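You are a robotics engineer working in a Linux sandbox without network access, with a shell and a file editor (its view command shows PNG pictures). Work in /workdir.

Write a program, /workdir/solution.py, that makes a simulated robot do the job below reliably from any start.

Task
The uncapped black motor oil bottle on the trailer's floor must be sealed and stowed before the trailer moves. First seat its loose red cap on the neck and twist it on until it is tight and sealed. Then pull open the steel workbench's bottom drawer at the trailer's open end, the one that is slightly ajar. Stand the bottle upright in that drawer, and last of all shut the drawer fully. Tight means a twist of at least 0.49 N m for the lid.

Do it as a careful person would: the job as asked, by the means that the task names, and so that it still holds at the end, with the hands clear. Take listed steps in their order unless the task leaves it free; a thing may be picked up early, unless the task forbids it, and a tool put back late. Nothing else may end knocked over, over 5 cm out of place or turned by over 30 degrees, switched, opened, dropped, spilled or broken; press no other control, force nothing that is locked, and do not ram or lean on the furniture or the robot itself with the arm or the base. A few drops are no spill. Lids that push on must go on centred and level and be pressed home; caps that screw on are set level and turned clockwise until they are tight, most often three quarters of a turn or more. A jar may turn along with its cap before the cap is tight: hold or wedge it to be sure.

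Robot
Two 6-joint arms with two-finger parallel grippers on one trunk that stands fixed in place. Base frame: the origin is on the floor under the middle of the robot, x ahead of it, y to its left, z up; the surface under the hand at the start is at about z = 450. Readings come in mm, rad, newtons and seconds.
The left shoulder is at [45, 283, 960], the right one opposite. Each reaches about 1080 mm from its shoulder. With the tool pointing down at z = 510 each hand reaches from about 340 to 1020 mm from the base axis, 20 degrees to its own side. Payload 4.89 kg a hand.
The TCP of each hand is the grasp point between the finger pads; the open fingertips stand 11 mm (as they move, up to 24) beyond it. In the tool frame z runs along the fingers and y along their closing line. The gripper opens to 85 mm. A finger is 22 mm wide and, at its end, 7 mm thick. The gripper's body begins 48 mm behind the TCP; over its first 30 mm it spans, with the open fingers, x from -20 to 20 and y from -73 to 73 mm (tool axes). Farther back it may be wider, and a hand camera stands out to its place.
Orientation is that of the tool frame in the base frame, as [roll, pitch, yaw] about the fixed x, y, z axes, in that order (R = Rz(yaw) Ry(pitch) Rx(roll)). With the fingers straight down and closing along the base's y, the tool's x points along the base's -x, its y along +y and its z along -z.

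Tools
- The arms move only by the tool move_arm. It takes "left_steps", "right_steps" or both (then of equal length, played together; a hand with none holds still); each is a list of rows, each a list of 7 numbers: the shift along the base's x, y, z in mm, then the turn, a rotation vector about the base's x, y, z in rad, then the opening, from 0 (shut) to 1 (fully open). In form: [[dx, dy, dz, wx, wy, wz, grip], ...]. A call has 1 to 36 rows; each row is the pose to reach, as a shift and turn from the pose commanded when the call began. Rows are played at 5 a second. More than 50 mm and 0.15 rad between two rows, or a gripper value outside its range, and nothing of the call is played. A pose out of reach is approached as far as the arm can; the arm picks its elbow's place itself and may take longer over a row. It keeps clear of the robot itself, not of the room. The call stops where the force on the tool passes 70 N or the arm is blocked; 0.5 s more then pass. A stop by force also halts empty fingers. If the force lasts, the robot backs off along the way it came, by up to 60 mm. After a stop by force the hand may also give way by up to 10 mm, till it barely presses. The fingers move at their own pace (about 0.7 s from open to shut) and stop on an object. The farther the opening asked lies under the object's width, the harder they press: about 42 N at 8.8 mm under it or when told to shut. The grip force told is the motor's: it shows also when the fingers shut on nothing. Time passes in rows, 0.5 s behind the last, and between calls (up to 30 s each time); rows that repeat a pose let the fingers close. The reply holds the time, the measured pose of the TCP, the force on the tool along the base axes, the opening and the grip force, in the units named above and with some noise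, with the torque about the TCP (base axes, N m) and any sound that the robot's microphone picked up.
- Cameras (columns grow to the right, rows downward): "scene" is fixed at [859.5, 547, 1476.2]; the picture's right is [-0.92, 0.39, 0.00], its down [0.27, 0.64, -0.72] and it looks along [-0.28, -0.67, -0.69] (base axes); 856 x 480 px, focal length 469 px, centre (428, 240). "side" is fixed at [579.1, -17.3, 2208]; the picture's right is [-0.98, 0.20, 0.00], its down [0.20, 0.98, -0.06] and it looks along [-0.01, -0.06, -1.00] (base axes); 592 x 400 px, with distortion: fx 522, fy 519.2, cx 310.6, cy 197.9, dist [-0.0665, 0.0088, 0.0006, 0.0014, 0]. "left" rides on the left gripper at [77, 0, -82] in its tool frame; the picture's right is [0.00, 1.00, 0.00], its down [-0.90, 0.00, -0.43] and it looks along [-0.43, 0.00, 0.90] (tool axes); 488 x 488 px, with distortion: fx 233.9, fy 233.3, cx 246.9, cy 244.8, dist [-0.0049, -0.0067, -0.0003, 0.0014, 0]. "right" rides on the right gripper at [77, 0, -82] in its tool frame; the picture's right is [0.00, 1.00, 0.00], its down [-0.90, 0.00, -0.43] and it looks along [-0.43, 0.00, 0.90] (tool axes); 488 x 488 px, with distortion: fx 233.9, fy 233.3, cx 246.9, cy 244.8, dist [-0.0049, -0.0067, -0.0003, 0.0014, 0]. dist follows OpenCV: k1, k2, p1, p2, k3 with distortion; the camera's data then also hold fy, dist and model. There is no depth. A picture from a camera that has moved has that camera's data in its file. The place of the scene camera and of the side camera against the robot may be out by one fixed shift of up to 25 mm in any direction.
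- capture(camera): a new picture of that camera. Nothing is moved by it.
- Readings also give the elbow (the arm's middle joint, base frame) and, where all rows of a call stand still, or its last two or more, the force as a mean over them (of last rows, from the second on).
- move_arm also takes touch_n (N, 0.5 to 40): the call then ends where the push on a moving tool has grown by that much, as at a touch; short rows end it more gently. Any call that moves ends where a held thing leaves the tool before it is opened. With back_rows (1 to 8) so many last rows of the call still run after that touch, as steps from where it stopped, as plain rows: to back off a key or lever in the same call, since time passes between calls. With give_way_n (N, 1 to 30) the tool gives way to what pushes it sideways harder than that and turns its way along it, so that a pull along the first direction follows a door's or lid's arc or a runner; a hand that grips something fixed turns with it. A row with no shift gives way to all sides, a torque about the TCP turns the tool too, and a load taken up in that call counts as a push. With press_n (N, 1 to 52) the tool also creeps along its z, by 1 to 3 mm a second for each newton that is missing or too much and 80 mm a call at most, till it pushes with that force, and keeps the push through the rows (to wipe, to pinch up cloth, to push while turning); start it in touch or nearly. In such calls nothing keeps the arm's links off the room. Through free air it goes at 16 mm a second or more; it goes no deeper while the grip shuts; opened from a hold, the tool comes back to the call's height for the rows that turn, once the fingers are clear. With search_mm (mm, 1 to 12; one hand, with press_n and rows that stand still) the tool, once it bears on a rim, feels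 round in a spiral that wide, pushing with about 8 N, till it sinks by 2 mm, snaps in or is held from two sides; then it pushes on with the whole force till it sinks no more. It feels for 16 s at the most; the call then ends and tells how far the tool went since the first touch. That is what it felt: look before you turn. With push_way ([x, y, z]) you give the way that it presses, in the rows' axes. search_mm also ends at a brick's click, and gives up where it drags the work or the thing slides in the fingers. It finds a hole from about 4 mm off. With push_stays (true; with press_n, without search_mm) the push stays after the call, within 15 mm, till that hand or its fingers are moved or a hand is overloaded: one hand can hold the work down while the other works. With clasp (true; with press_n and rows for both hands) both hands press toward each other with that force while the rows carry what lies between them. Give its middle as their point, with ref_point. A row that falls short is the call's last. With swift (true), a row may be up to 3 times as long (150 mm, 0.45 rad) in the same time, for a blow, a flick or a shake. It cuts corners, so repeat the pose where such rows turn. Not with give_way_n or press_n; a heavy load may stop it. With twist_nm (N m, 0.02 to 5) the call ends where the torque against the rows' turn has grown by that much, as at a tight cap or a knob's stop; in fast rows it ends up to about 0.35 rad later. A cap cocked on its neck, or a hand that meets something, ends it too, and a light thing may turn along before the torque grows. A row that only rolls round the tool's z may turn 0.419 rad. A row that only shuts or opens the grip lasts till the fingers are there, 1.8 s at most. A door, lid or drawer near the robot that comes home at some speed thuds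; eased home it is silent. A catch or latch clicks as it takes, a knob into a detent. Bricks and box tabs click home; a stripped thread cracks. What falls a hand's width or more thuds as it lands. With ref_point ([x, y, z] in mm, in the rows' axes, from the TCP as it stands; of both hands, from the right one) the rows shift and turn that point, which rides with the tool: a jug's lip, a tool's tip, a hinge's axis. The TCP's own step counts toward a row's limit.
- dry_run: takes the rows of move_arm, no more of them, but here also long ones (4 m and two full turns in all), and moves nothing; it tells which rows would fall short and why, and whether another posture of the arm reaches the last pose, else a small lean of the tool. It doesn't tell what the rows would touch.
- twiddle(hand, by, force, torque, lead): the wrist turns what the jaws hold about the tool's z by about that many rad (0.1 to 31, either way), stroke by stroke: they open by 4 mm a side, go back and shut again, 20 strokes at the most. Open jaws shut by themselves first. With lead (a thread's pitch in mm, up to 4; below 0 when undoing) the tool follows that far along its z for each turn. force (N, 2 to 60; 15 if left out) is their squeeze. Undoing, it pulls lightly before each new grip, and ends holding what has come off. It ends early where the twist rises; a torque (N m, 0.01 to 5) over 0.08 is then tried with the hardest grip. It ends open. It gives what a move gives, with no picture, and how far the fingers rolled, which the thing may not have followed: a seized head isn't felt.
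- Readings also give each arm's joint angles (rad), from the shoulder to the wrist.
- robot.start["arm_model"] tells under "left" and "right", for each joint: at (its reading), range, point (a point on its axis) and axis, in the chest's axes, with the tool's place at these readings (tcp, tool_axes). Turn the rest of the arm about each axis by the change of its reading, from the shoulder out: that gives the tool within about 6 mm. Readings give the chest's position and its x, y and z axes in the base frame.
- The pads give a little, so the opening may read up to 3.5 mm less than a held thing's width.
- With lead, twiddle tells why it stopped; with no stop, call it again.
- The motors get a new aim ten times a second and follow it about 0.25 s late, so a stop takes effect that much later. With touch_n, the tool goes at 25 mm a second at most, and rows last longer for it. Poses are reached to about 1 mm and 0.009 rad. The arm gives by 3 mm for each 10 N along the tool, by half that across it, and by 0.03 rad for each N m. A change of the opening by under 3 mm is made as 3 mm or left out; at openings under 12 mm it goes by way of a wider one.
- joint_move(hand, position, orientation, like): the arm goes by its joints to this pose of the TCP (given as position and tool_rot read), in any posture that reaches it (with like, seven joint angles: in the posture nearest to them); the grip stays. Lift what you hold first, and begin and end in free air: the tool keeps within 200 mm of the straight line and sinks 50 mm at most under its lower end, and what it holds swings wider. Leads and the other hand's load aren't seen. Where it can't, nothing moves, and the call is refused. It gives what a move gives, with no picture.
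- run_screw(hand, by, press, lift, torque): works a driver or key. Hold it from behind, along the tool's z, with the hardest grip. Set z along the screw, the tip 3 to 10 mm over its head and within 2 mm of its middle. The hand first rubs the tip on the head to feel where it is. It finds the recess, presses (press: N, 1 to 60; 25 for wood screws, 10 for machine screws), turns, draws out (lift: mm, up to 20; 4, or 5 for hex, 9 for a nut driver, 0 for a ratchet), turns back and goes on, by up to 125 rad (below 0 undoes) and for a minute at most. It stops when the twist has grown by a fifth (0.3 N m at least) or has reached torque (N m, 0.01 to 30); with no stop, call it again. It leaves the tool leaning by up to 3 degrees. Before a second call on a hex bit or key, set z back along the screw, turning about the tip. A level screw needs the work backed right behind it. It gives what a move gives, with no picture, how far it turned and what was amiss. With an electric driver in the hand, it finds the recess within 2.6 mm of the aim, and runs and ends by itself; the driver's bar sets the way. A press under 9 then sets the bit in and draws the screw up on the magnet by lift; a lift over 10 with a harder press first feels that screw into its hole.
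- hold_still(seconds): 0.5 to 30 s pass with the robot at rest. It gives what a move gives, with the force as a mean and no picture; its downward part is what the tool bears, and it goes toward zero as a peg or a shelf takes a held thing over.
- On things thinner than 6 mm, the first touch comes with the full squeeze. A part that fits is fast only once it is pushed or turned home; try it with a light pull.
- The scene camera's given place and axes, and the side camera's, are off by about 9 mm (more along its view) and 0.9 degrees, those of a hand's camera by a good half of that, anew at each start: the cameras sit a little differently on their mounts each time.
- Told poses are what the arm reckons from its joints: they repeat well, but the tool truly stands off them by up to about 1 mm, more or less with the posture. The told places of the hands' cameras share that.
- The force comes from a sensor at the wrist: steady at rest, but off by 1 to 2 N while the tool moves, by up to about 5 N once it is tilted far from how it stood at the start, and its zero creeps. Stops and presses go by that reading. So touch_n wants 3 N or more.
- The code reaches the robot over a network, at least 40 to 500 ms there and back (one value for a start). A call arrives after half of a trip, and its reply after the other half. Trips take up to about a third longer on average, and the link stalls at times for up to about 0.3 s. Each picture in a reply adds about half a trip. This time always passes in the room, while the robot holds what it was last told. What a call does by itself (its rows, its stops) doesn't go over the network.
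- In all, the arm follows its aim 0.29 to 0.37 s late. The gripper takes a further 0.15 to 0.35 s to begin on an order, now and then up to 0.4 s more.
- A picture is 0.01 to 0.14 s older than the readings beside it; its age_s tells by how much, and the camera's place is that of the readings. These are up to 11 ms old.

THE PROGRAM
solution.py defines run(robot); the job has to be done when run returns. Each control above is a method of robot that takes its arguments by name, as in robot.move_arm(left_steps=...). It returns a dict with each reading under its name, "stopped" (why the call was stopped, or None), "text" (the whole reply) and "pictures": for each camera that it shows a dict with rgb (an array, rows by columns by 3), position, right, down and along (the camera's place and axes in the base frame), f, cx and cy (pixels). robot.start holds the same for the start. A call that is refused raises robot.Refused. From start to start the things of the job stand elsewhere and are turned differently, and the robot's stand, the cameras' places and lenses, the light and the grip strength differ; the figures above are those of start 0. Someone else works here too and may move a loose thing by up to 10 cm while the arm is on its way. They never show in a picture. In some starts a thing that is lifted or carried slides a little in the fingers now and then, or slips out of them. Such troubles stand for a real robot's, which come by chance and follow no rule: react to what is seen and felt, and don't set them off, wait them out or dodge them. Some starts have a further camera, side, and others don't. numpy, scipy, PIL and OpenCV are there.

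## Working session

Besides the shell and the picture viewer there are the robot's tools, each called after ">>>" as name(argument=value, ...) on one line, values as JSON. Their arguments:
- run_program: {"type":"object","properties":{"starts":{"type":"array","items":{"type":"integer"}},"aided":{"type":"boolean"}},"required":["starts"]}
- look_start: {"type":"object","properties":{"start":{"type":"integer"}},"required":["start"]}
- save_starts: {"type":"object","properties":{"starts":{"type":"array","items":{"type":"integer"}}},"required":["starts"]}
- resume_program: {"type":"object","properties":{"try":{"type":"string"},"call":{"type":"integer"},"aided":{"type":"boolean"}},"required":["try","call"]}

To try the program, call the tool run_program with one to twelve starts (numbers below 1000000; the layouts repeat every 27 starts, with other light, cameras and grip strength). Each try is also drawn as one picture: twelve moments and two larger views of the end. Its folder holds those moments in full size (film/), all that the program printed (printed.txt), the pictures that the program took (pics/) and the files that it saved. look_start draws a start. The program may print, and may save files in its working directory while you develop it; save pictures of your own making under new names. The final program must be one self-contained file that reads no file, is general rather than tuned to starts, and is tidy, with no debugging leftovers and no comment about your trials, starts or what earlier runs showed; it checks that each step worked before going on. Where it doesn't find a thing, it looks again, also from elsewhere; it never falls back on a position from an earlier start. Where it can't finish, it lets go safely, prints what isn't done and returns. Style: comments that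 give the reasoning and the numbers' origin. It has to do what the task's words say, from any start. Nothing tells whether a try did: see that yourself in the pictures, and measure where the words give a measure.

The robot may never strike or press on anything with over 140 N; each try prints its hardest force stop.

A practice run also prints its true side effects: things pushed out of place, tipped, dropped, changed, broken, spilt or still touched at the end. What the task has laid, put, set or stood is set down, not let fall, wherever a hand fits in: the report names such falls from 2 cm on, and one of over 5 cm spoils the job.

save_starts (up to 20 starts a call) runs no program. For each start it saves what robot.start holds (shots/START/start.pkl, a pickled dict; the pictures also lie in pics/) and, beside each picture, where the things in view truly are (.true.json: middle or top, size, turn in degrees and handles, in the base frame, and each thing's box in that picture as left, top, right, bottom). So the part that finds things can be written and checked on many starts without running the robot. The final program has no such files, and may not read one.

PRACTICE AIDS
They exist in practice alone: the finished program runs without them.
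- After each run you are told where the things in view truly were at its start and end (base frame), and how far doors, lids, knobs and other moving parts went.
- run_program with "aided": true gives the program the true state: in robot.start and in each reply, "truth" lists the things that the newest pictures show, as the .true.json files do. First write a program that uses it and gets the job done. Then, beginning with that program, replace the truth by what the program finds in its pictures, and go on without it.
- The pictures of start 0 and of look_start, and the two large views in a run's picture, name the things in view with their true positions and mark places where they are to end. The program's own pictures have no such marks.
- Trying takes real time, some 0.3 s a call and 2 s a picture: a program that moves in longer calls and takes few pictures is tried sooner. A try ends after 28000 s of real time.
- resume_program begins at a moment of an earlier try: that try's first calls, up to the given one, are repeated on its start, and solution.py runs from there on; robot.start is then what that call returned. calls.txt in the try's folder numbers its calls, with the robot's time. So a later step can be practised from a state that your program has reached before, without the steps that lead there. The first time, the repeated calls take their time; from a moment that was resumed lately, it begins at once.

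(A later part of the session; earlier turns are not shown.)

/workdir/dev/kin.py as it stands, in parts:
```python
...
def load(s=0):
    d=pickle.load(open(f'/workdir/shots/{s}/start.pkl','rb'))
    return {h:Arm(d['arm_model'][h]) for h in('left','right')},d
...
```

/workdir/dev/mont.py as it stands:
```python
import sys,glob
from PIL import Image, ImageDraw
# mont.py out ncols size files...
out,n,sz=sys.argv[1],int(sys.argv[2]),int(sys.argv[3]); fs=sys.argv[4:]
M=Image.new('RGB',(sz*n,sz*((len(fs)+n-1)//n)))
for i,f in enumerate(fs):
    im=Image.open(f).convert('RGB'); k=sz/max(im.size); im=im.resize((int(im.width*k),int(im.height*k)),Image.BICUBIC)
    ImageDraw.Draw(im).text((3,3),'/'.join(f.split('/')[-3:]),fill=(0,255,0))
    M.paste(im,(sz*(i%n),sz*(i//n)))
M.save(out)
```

View /workdir/start0/pics/000_scene.png

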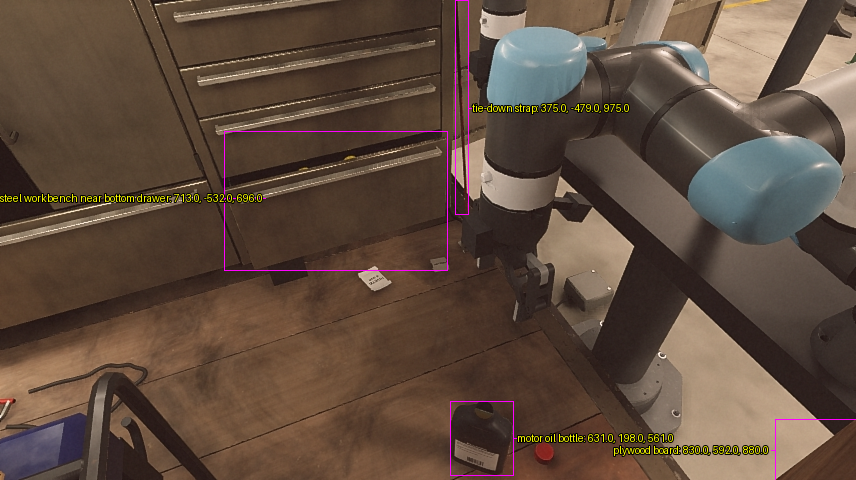

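View /workdir/start0/pics/000_left.png

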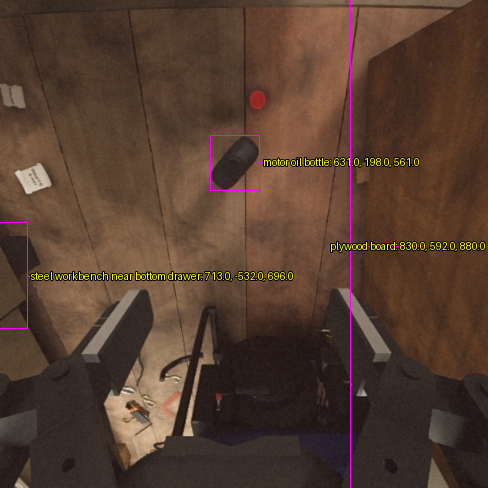

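```bash
cd /workdir; cat > /tmp/a.py <<'E'
import pickle,json,glob,numpy as np
for s in list(range(0,29))+[54,1000]:
    d=pickle.load(open(f'shots/{s}/start.pkl','rb'))
    T={}
    for f in glob.glob(f'shots/{s}/pics/*.true.json'):
        j=json.load(open(f))
        for t in (j if isinstance(j,list) else j.get('things',j.get('truth',[]))): T[t['name']]=t
    b=T.get('motor oil bottle',{}); dr=T.get('steel workbench near bottom drawer',{})
    print(s,d['left_position'],d['right_position'],d['chest position'],list(d['pictures']),b.get('centre'),b.get('yaw'),dr.get('centre'),[k for k in T if 'cap' in k or 'lid' in k])
print(T)
print(d.keys())
print(d['text'])
E
python3 /tmp/a.py
```

```text
0 [645.2, 220.7, 1036.8] [432.2, -196.0, 1024.5] [0.1, 0.1, 960.0] ['scene', 'right', 'left', 'side'] [631.0, 198.0, 561.0] -43.0 [713.0, -532.0, 696.0] []
1 [539.4, 152.2, 1129.7] [379.9, -283.8, 1120.5] [0.1, -0.0, 959.9] ['scene', 'right', 'left', 'side'] [438.0, 90.0, 561.0] 103.0 [713.0, -532.0, 696.0] []
2 [583.4, 210.0, 1049.7] [420.9, -219.1, 1096.7] [0.1, 0.0, 959.9] ['scene', 'right', 'left'] [636.0, 101.0, 561.0] -79.0 [713.0, -532.0, 696.0] []
3 [617.0, 200.3, 1057.6] [403.8, -248.9, 1043.8] [-0.1, 0.0, 960.1] ['scene', 'right', 'left'] [708.0, 229.0, 561.0] -180.0 [713.0, -532.0, 696.0] []
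4 [626.5, 172.6, 1049.4] [337.2, -192.2, 1115.4] [0.1, -0.0, 960.0] ['scene', 'right', 'left', 'side'] [620.0, 77.0, 561.0] -85.0 [713.0, -532.0, 696.0] []
5 [600.9, 196.2, 1125.0] [371.9, -294.2, 1095.7] [-0.1, -0.1, 960.0] ['scene', 'right', 'left', 'side'] [516.0, 45.0, 561.0] 61.0 [713.0, -532.0, 696.0] []
6 [530.5, 181.3, 1034.8] [408.0, -241.5, 1085.2] [-0.1, -0.0, 960.0] ['scene', 'right', 'left', 'side'] [518.0, 69.0, 561.0] -52.0 [713.0, -532.0, 696.0] []
7 [597.7, 192.6, 1074.4] [427.9, -204.7, 1025.5] [-0.0, 0.1, 960.1] ['scene', 'right', 'left', 'side'] [579.0, 128.0, 561.0] 113.0 [713.0, -532.0, 696.0] []
8 [552.3, 94.8, 1083.4] [413.8, -232.1, 1022.1] [0.0, 0.0, 960.1] ['scene', 'right', 'left'] [508.0, 22.0, 561.0] 96.0 [713.0, -532.0, 696.0] []
9 [618.0, 200.0, 1078.6] [416.4, -226.4, 1052.6] [-0.1, -0.1, 959.9] ['scene', 'right', 'left'] [748.0, 128.0, 561.0] -167.0 [713.0, -532.0, 696.0] []
10 [592.7, 102.6, 1026.8] [434.7, -353.6, 1064.9] [0.1, 0.1, 959.9] ['scene', 'right', 'left', 'side'] [601.0, -36.0, 561.0] 66.0 [713.0, -532.0, 696.0] []
11 [619.2, 256.9, 1049.8] [408.2, -242.1, 1061.6] [0.1, 0.0, 960.1] ['scene', 'right', 'left', 'side'] [701.0, 167.0, 561.0] -91.0 [713.0, -532.0, 696.0] []
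12 [548.8, 113.8, 1075.5] [390.6, -269.0, 1078.3] [0.2, -0.1, 959.9] ['scene', 'right', 'left', 'side'] [517.0, 12.0, 561.0] 156.0 [713.0, -532.0, 696.0] []
13 [534.1, 168.2, 1125.1] [392.4, -266.7, 1059.0] [0.1, -0.1, 959.9] ['scene', 'right', 'left', 'side'] [698.0, 57.0, 561.0] -50.0 [713.0, -532.0, 696.0] []
14 [543.1, 139.9, 1030.6] [402.9, -249.4, 1071.2] [-0.1, -0.1, 960.0] ['scene', 'right', 'left'] [536.0, 83.0, 561.0] 135.0 [713.0, -532.0, 696.0] []
15 [544.1, 133.9, 1080.6] [375.9, -288.6, 1106.5] [0.1, -0.2, 960.1] ['scene', 'right', 'left'] [455.0, 82.0, 561.0] 64.0 [712.0, -532.0, 696.0] []
16 [709.7, 306.6, 1028.4] [415.6, -228.5, 1034.7] [-0.0, -0.0, 959.9] ['scene', 'right', 'left', 'side'] [643.0, 290.0, 561.0] -120.0 [713.0, -532.0, 696.0] []
17 [529.6, 184.0, 1111.3] [387.6, -273.6, 1050.0] [-0.0, -0.2, 959.9] ['scene', 'right', 'left'] [615.0, 74.0, 561.0] -170.0 [713.0, -532.0, 696.0] []
18 [547.6, 120.2, 1077.6] [444.0, -341.9, 1061.4] [0.2, -0.1, 960.1] ['scene', 'right', 'left'] [490.0, -3.0, 561.0] -134.0 [713.0, -532.0, 696.0] []
19 [538.5, 155.7, 1098.0] [398.3, -258.1, 1034.3] [0.1, 0.0, 960.0] ['scene', 'right', 'left'] [683.0, -29.0, 561.0] -17.0 [713.0, -532.0, 696.0] []
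20 [556.7, 62.3, 1046.6] [350.3, -319.9, 1083.5] [0.2, -0.1, 960.0] ['scene', 'right', 'left', 'side'] [381.0, -46.0, 561.0] 94.0 [713.0, -532.0, 696.0] []
21 [543.3, 137.9, 1105.7] [331.7, -201.2, 1120.9] [0.0, -0.0, 959.9] ['scene', 'right', 'left', 'side'] [570.0, -43.0, 561.0] 145.0 [713.0, -532.0, 696.0] []
22 [556.2, 69.4, 1049.9] [379.6, -283.3, 1101.2] [0.1, 0.0, 960.0] ['scene', 'right', 'left'] [468.0, -73.0, 561.0] 80.0 [713.0, -532.0, 696.0] []
23 [542.7, 140.0, 1099.3] [414.6, -229.9, 1094.7] [-0.0, 0.1, 960.1] ['scene', 'right', 'left', 'side'] [661.0, 26.0, 561.0] -103.0 [713.0, -532.0, 696.0] []
24 [543.1, 139.2, 1024.9] [401.2, -253.0, 1035.2] [-0.1, -0.0, 960.2] ['scene', 'right', 'left'] [515.0, 125.0, 561.0] -83.0 [713.0, -532.0, 696.0] []
25 [542.1, 142.9, 1095.2] [406.5, -244.7, 1080.4] [-0.0, 0.2, 959.9] ['scene', 'right', 'left', 'side'] [650.0, 190.0, 561.0] 56.0 [713.0, -532.0, 696.0] []
26 [525.5, 194.4, 1052.8] [397.8, -258.0, 1034.1] [-0.0, -0.1, 960.0] ['scene', 'right', 'left'] [703.0, 133.0, 561.0] 132.0 [713.0, -532.0, 696.0] []
27 [529.9, 181.9, 1118.6] [420.1, -219.6, 1045.6] [-0.1, 0.1, 959.8] ['scene', 'right', 'left'] [631.0, 198.0, 561.0] -43.0 [713.0, -532.0, 696.0] []
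28 [551.0, 103.6, 1083.4] [404.1, -248.1, 1055.3] [-0.0, -0.2, 960.0] ['scene', 'right', 'left'] [438.0, 90.0, 561.0] 103.0 [713.0, -532.0, 696.0] []
54 [567.0, 235.8, 1037.3] [436.9, -183.4, 1098.7] [-0.1, 0.1, 960.1] ['scene', 'right', 'left'] [631.0, 198.0, 561.0] -43.0 [713.0, -532.0, 696.0] []
1000 [549.6, 110.1, 1103.9] [412.7, -234.3, 1074.7] [-0.0, -0.1, 960.1] ['scene', 'right', 'left', 'side'] [438.0, 90.0, 561.0] 103.0 [713.0, -532.0, 696.0] []
{'motor oil bottle': {'name': 'motor oil bottle', 'centre': [438.0, 90.0, 561.0], 'size': [117.0, 58.0, 223.0], 'yaw': 103.0, 'tilt': 0, 'foot_top_z': [450.0, 673.0], 'box': [210, 97, 264, 134]}, 'steel workbench near bottom drawer': {'name': 'steel workbench near bottom drawer', 'centre': [713.0, -532.0, 696.0], 'handles': [[713.0, -364.0, 835.0]], 'moves': 'slides', 'axis': [0.0, 1.0, 0.0], 'now': 40.0, 'shut_open': [0.0, 320.0], 'box': [-10, 118, 91, 383]}, 'steel workbench near bottom drawer inside': {'name': 'steel workbench near bottom drawer inside', 'top': [713.0, -595.0, 610.0], 'size': [499.0, 370.0], 'yaw': -180.0}, 'tie-down strap': {'name': 'tie-down strap', 'centre': [375.0, -479.0, 975.0], 'corners': [[450.0, -553.0, 1405.0], [364.0, -396.0, 485.0], [364.0, -396.0, 485.0], [383.0, -551.0, 1403.0]], 'top_z': 1405.0, 'box': [-9, 77, 53, 92]}}
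dict_keys(['stopped', 'text', 'time_s', 'left_position', 'left_tool_rot', 'left_ft_force', 'left_ft_torque', 'left_opening', 'left_grasp_force', 'left_joint angles', 'left_elbow', 'right_position', 'right_tool_rot', 'right_ft_force', 'right_ft_torque', 'right_opening', 'right_grasp_force', 'right_joint angles', 'right_elbow', 'chest position', 'chest axes', 'pictures', 'arm_model'])
time_s: 0.0
left_position: [549.6, 110.1, 1103.9]
left_tool_rot: [3.142, 0.001, 3.141]
left_ft_force: [0.0, 0.0, 0.0]
left_ft_torque: [0.0, 0.0, 0.0]
left_opening: 85.1
left_grasp_force: 0.1
left_joint angles: [0.332, 0.173, 0.0, 1.482, 1.655, 1.571, 0.332]
left_elbow: [126.9, 390.0, 1379.1]
right_position: [412.7, -234.3, 1074.7]
right_tool_rot: [3.142, 0.0, -3.141]
right_ft_force: [0.0, 0.0, 0.0]
right_ft_torque: [0.0, 0.0, 0.0]
right_opening: 85.1
right_grasp_force: 0.0
right_joint angles: [0.143, -0.269, 0.0, 1.976, 1.707, 1.571, 0.141]
right_elbow: [-53.0, -429.0, 1369.9]
chest position: [-0.0, -0.1, 960.1]
chest axes: [[1.0, 0.0, 0.0], [0.0, 1.0, 0.0], [0.0, 0.0, 1.0]]
```

```bash
cd /workdir; ls runs/007_start1/pics | head -50; cat runs/007_start1/pics/*001*left.json | head -40; python3 dev/mont.py /tmp/m.png 5 390 $(for s in 0 1 13; do ls runs/007_start$s/pics/*left.png | tail -5; done)
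```

```text
000_left.json
000_left.png
000_right.json
000_right.png
000_scene.json
000_scene.png
000_side.json
000_side.png
003_left.json
003_left.png
006_left.json
006_left.png
008_left.json
008_left.png
011_left.json
011_left.png
013_left.json
013_left.png
016_left.json
016_left.png
018_left.json
018_left.png
022_left.json
022_left.png
025_left.json
025_left.png
027_left.json
027_left.png
033_left.json
033_left.png
035_left.json
035_left.png
037_left.json
037_left.png
040_left.json
040_left.png
042_left.json
042_left.pngcat: 'runs/007_start1/pics/*001*left.json': No such file or directory
```

View /tmp/m.png

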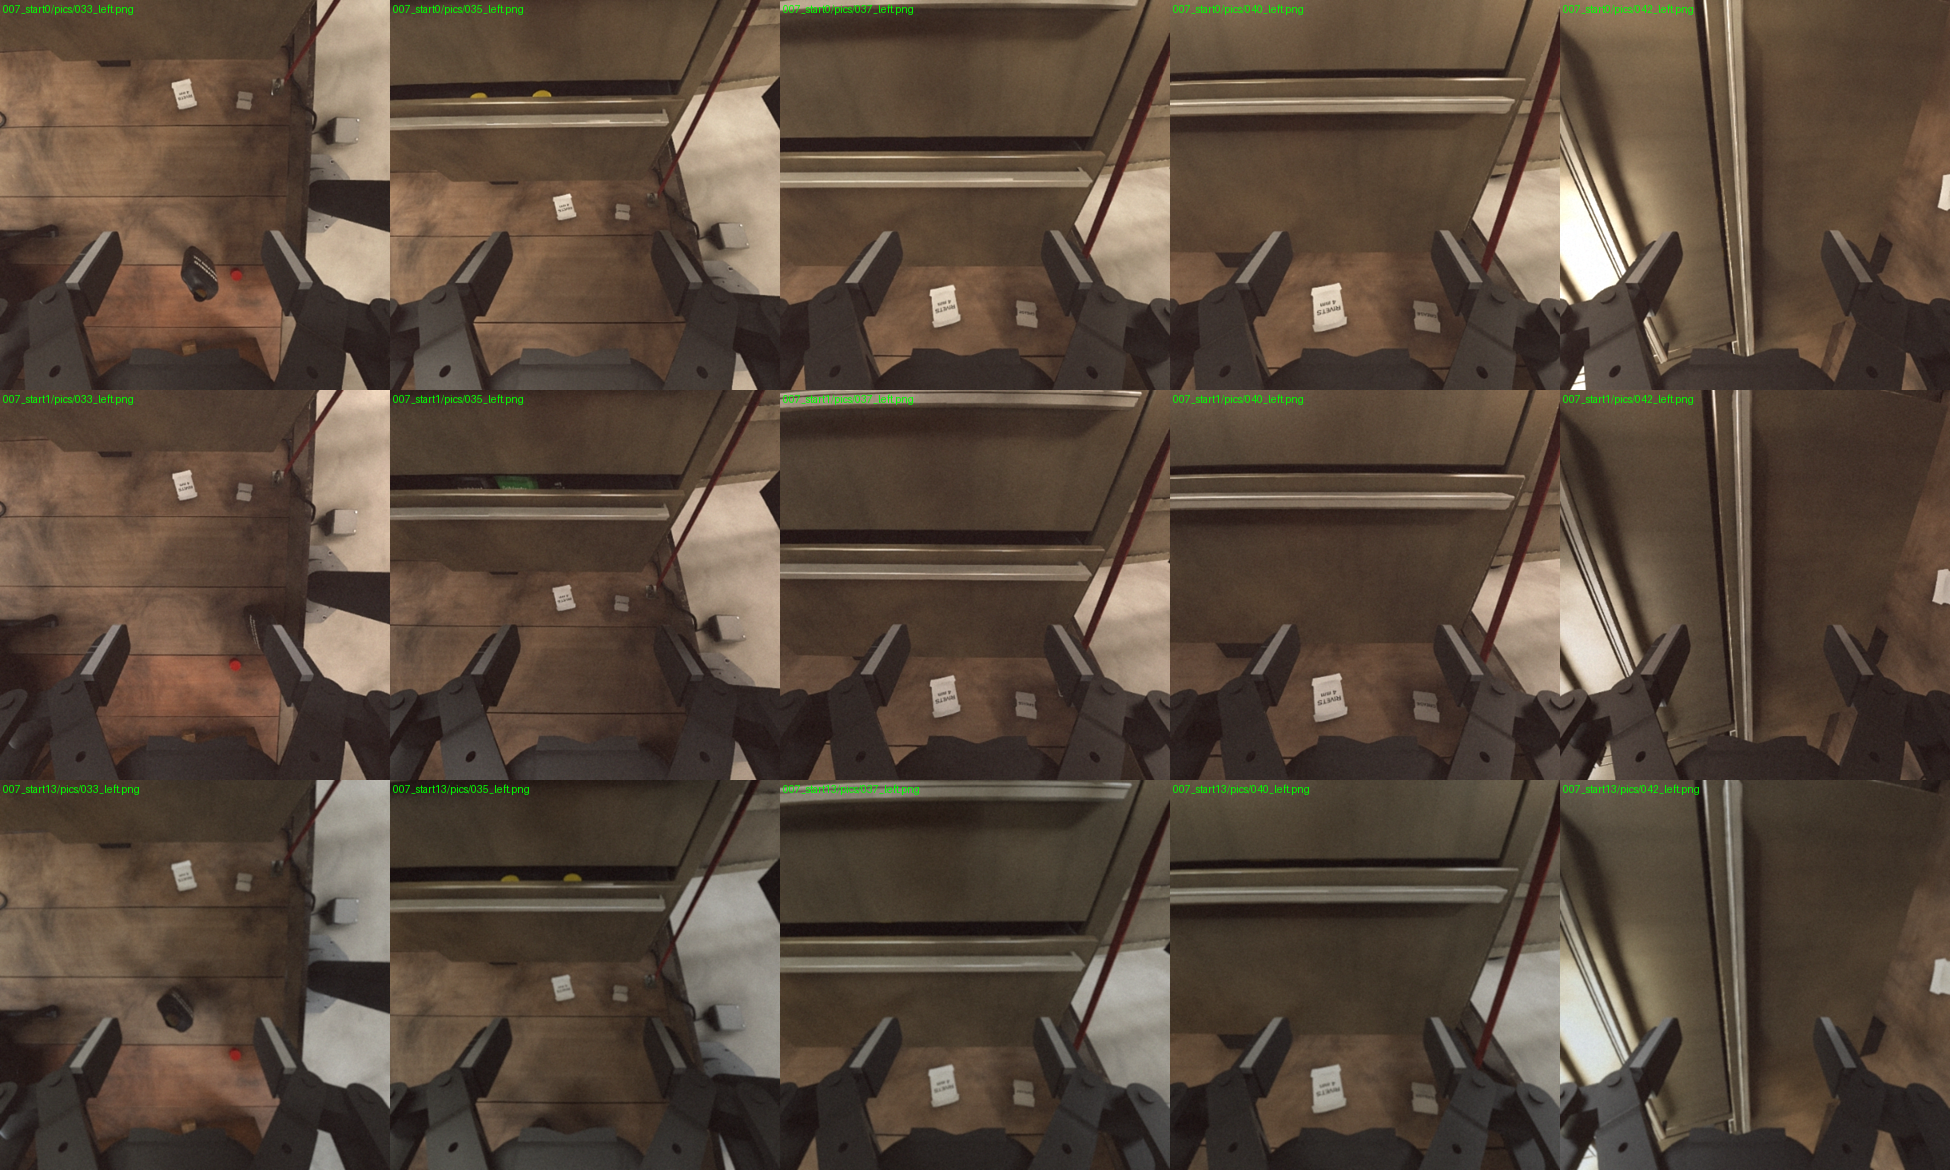

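```bash
cd /workdir; python3 dev/mont.py /tmp/m.png 2 900 shots/10/pics/000_side.png shots/10/pics/000_scene.png; python3 - <<'E'
from PIL import Image
Image.open('/tmp/m.png').crop((0,0,1800,610)).save('/tmp/m.png')
E
python3 dev/mont.py /tmp/m2.png 6 330 $(for s in 1 2 3 7 9 14; do ls runs/006_start$s/pics/*left.png | tail -3; done); for s in 1 2 3 7 9 14 15 16; do sed -n '8,13p' runs/006_start$s/log.txt | cut -c1-120; echo; done
```

```text
[[640.5, -358.8, 838.9], [0.4, 0.7, 0.3], 15.1, None]
[[640.7, -300.4, 839.0], [1.1, -3.6, 0.6], 15.1, None]
[[640.5, -240.6, 838.8], [3.4, -4.8, -0.5], 15.1, None]
[[640.6, -180.6, 839.0], [0.4, -4.8, 1.1], 15.1, None]
[[640.7, -120.0, 839.1], [2.3, -5.1, 1.7], 15.1, None]
[[640.4, -77.9, 838.9], [-1.0, 1.0, -1.2], 15.1, "stopped in row 10 (left hand): the force on the tool changed by as muc

[[640.4, -359.1, 840.1], [3.3, 0.8, 1.7], 15.1, None]
[[640.4, -300.0, 840.1], [3.5, -2.1, 1.3], 14.9, None]
[[640.3, -240.2, 840.1], [5.2, -3.0, 2.9], 14.9, None]
[[640.3, -180.0, 839.8], [3.4, -3.1, 3.5], 14.9, None]
[[640.4, -119.7, 839.9], [3.2, -2.7, 3.7], 14.9, None]
[[640.4, -73.1, 840.0], [4.0, -0.6, 0.2], 14.9, "stopped in row 10 (left hand): the force on the tool changed by as much

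[[640.1, -360.4, 839.1], [0.4, -3.8, 5.8], 15.2, None]
[[640.2, -299.1, 839.1], [0.6, -3.4, 7.2], 15.2, None]
[[640.2, -240.0, 839.2], [0.4, -4.8, 6.4], 15.2, None]
[[640.0, -178.8, 839.0], [0.1, -3.1, 6.7], 15.2, None]
[[640.0, -119.6, 839.0], [0.6, -3.8, 8.1], 15.2, None]
[[640.3, -75.1, 838.9], [1.3, -5.9, 6.4], 15.2, "stopped in row 10 (left hand): the force on the tool changed by as much

[[640.5, -358.1, 839.2], [0.9, -1.1, 2.7], 15.6, None]
[[640.3, -300.1, 839.2], [2.2, -6.0, 3.8], 15.2, None]
[[640.4, -240.2, 839.1], [4.0, -6.4, 2.5], 15.2, None]
[[640.5, -179.7, 839.1], [1.6, -5.2, 3.8], 15.2, None]
[[640.0, -120.0, 839.2], [4.7, -6.4, 3.9], 15.6, None]
[[640.3, -75.6, 839.2], [0.0, -1.6, 2.9], 15.2, "stopped in row 10 (left hand): the force on the tool changed by as much

[[640.1, -358.3, 839.1], [-5.3, -4.0, 2.6], 15.6, None]
[[640.1, -298.7, 839.2], [-6.2, -5.1, 3.4], 15.6, None]
[[640.0, -238.0, 839.2], [-5.1, -5.3, 4.0], 15.6, None]
[[640.0, -178.1, 839.3], [-6.5, -4.3, 3.3], 15.6, None]
[[640.2, -117.9, 839.3], [-4.3, -6.0, 4.8], 15.1, None]
[[640.1, -75.7, 839.0], [-4.9, -6.9, 4.3], 15.1, "stopped in row 10 (left hand): the force on the tool changed by as muc

[[640.7, -359.8, 838.7], [0.4, 1.6, 3.7], 15.1, None]
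[[640.7, -301.1, 838.8], [2.5, -1.9, 4.3], 14.8, None]
[[640.5, -241.3, 838.6], [2.1, -1.8, 4.7], 14.8, None]
[[640.7, -180.5, 838.5], [2.3, -1.0, 6.0], 14.8, None]
[[640.4, -120.6, 838.7], [4.8, -2.4, 4.3], 14.8, None]
[[640.3, -72.4, 838.7], [4.6, -7.1, 5.0], 14.8, None]

[[640.7, -357.9, 839.0], [2.9, -3.1, 3.8], 15.2, None]
[[640.4, -298.4, 839.0], [2.4, -3.2, 3.5], 15.2, None]
[[640.3, -238.8, 839.1], [3.4, -3.3, 3.6], 15.2, None]
[[640.2, -178.1, 838.9], [3.9, -2.9, 3.4], 15.2, None]
[[640.1, -118.7, 839.0], [3.2, -3.5, 4.9], 15.2, None]
[[640.1, -76.2, 838.7], [2.5, -5.0, 4.8], 15.2, "stopped in row 10 (left hand): the force on the tool changed by as much

[[640.5, -359.0, 839.9], [4.7, -1.3, 3.9], 15.2, None]
[[640.2, -298.9, 839.8], [4.7, -3.4, 5.2], 15.2, None]
[[640.0, -238.7, 839.8], [3.7, -2.2, 5.8], 15.2, None]
[[640.3, -179.1, 839.6], [4.2, -3.5, 6.0], 15.2, None]
[[640.0, -119.3, 839.8], [4.2, -3.1, 8.3], 15.2, None]
[[640.2, -73.3, 839.8], [4.2, -1.2, 4.0], 14.8, "stopped in row 10 (left hand): the force on the tool changed by as much
```

View /tmp/m.png

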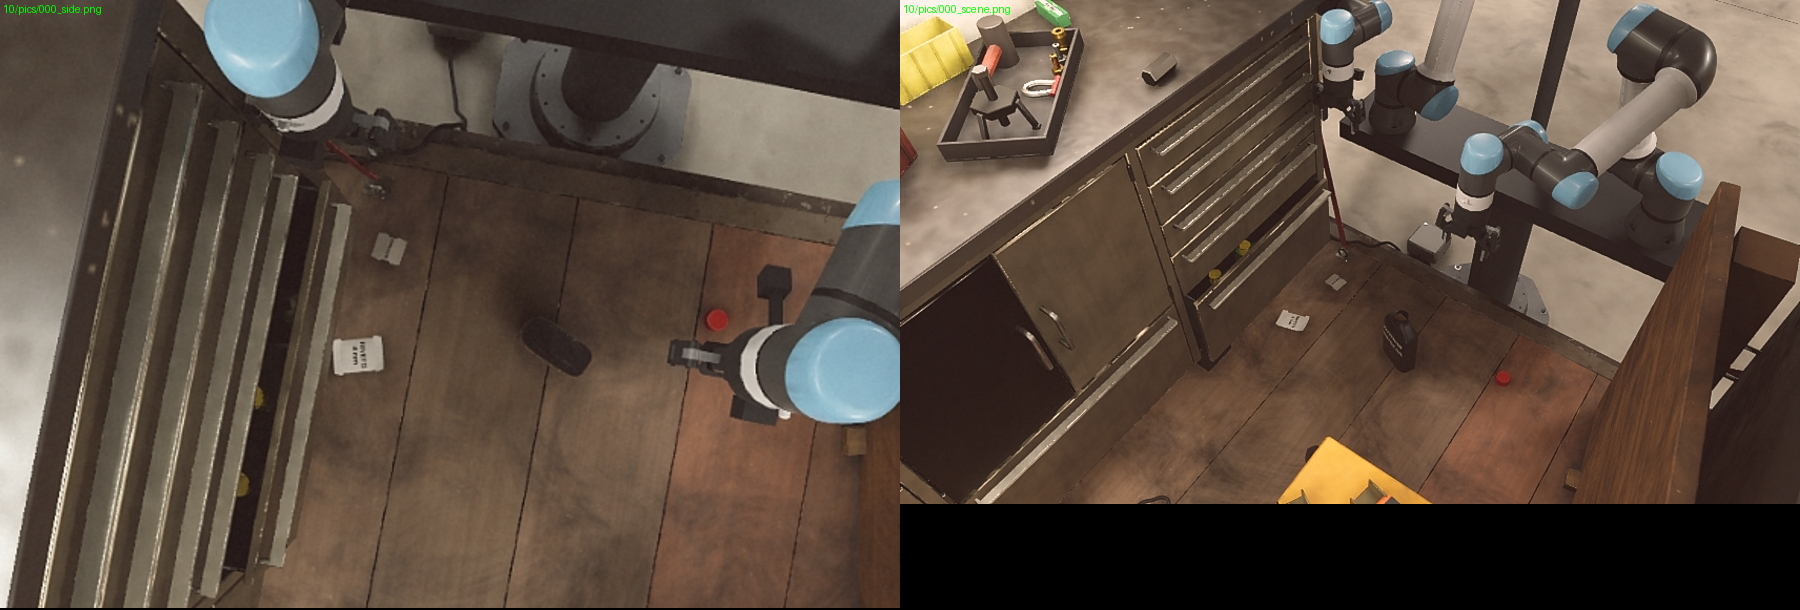

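View /tmp/m2.png

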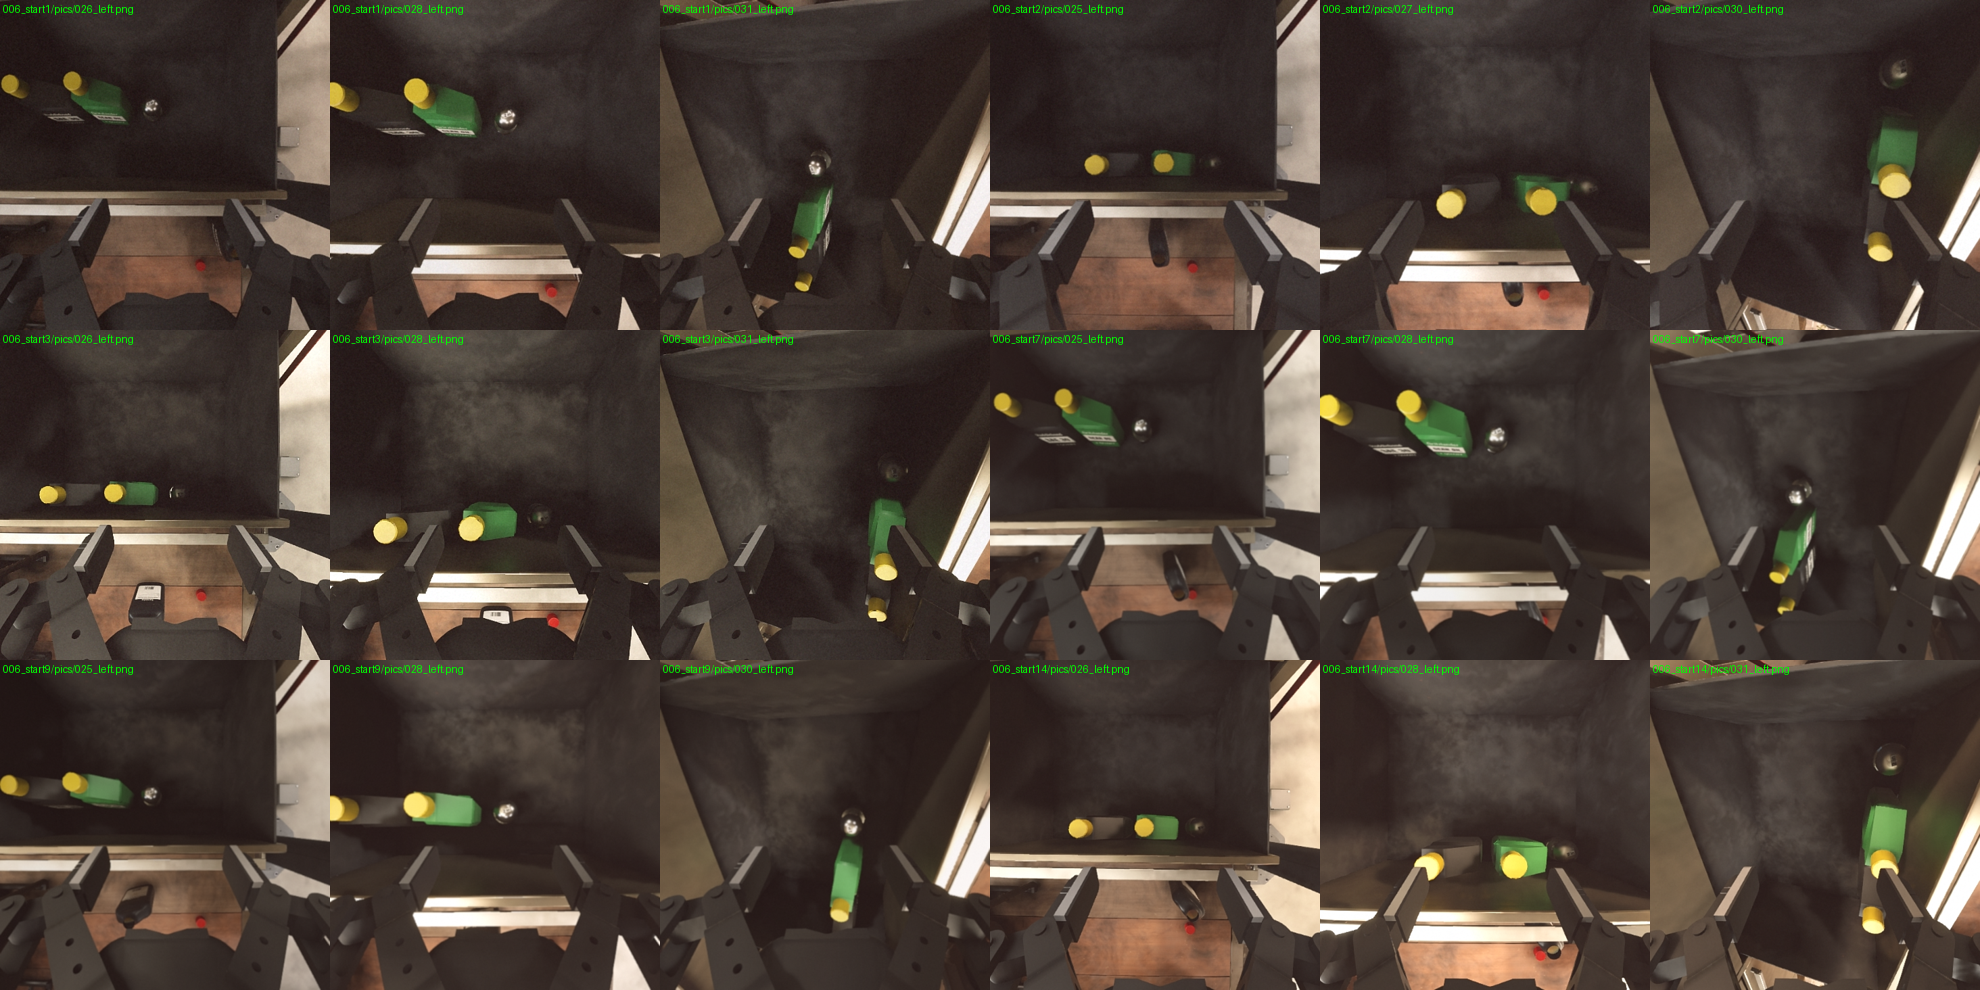

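```bash
cd /workdir; ls runs/008_start5/pics/*.png; python3 dev/mont.py /tmp/m.png 4 488 $(ls runs/008_start5/pics/*left.png | tail -7) $(ls runs/008_start5/pics/*right.png | tail -2) runs/007_start1/pics/022_left.png runs/007_start1/pics/025_left.png runs/007_start1/pics/027_left.png
```

```text
runs/008_start5/pics/000_left.png
runs/008_start5/pics/000_right.png
runs/008_start5/pics/000_scene.png
runs/008_start5/pics/000_side.png
runs/008_start5/pics/010_left.png
runs/008_start5/pics/015_left.png
runs/008_start5/pics/020_left.png
runs/008_start5/pics/025_right.png
runs/008_start5/pics/029_right.png
runs/008_start5/pics/030_left.png
runs/008_start5/pics/031_scene.png
runs/008_start5/pics/034_left.png
runs/008_start5/pics/038_left.png
runs/008_start5/pics/042_left.png
runs/008_start5/pics/045_right.png
runs/008_start5/pics/047_right.png
runs/008_start5/pics/048_left.png
```

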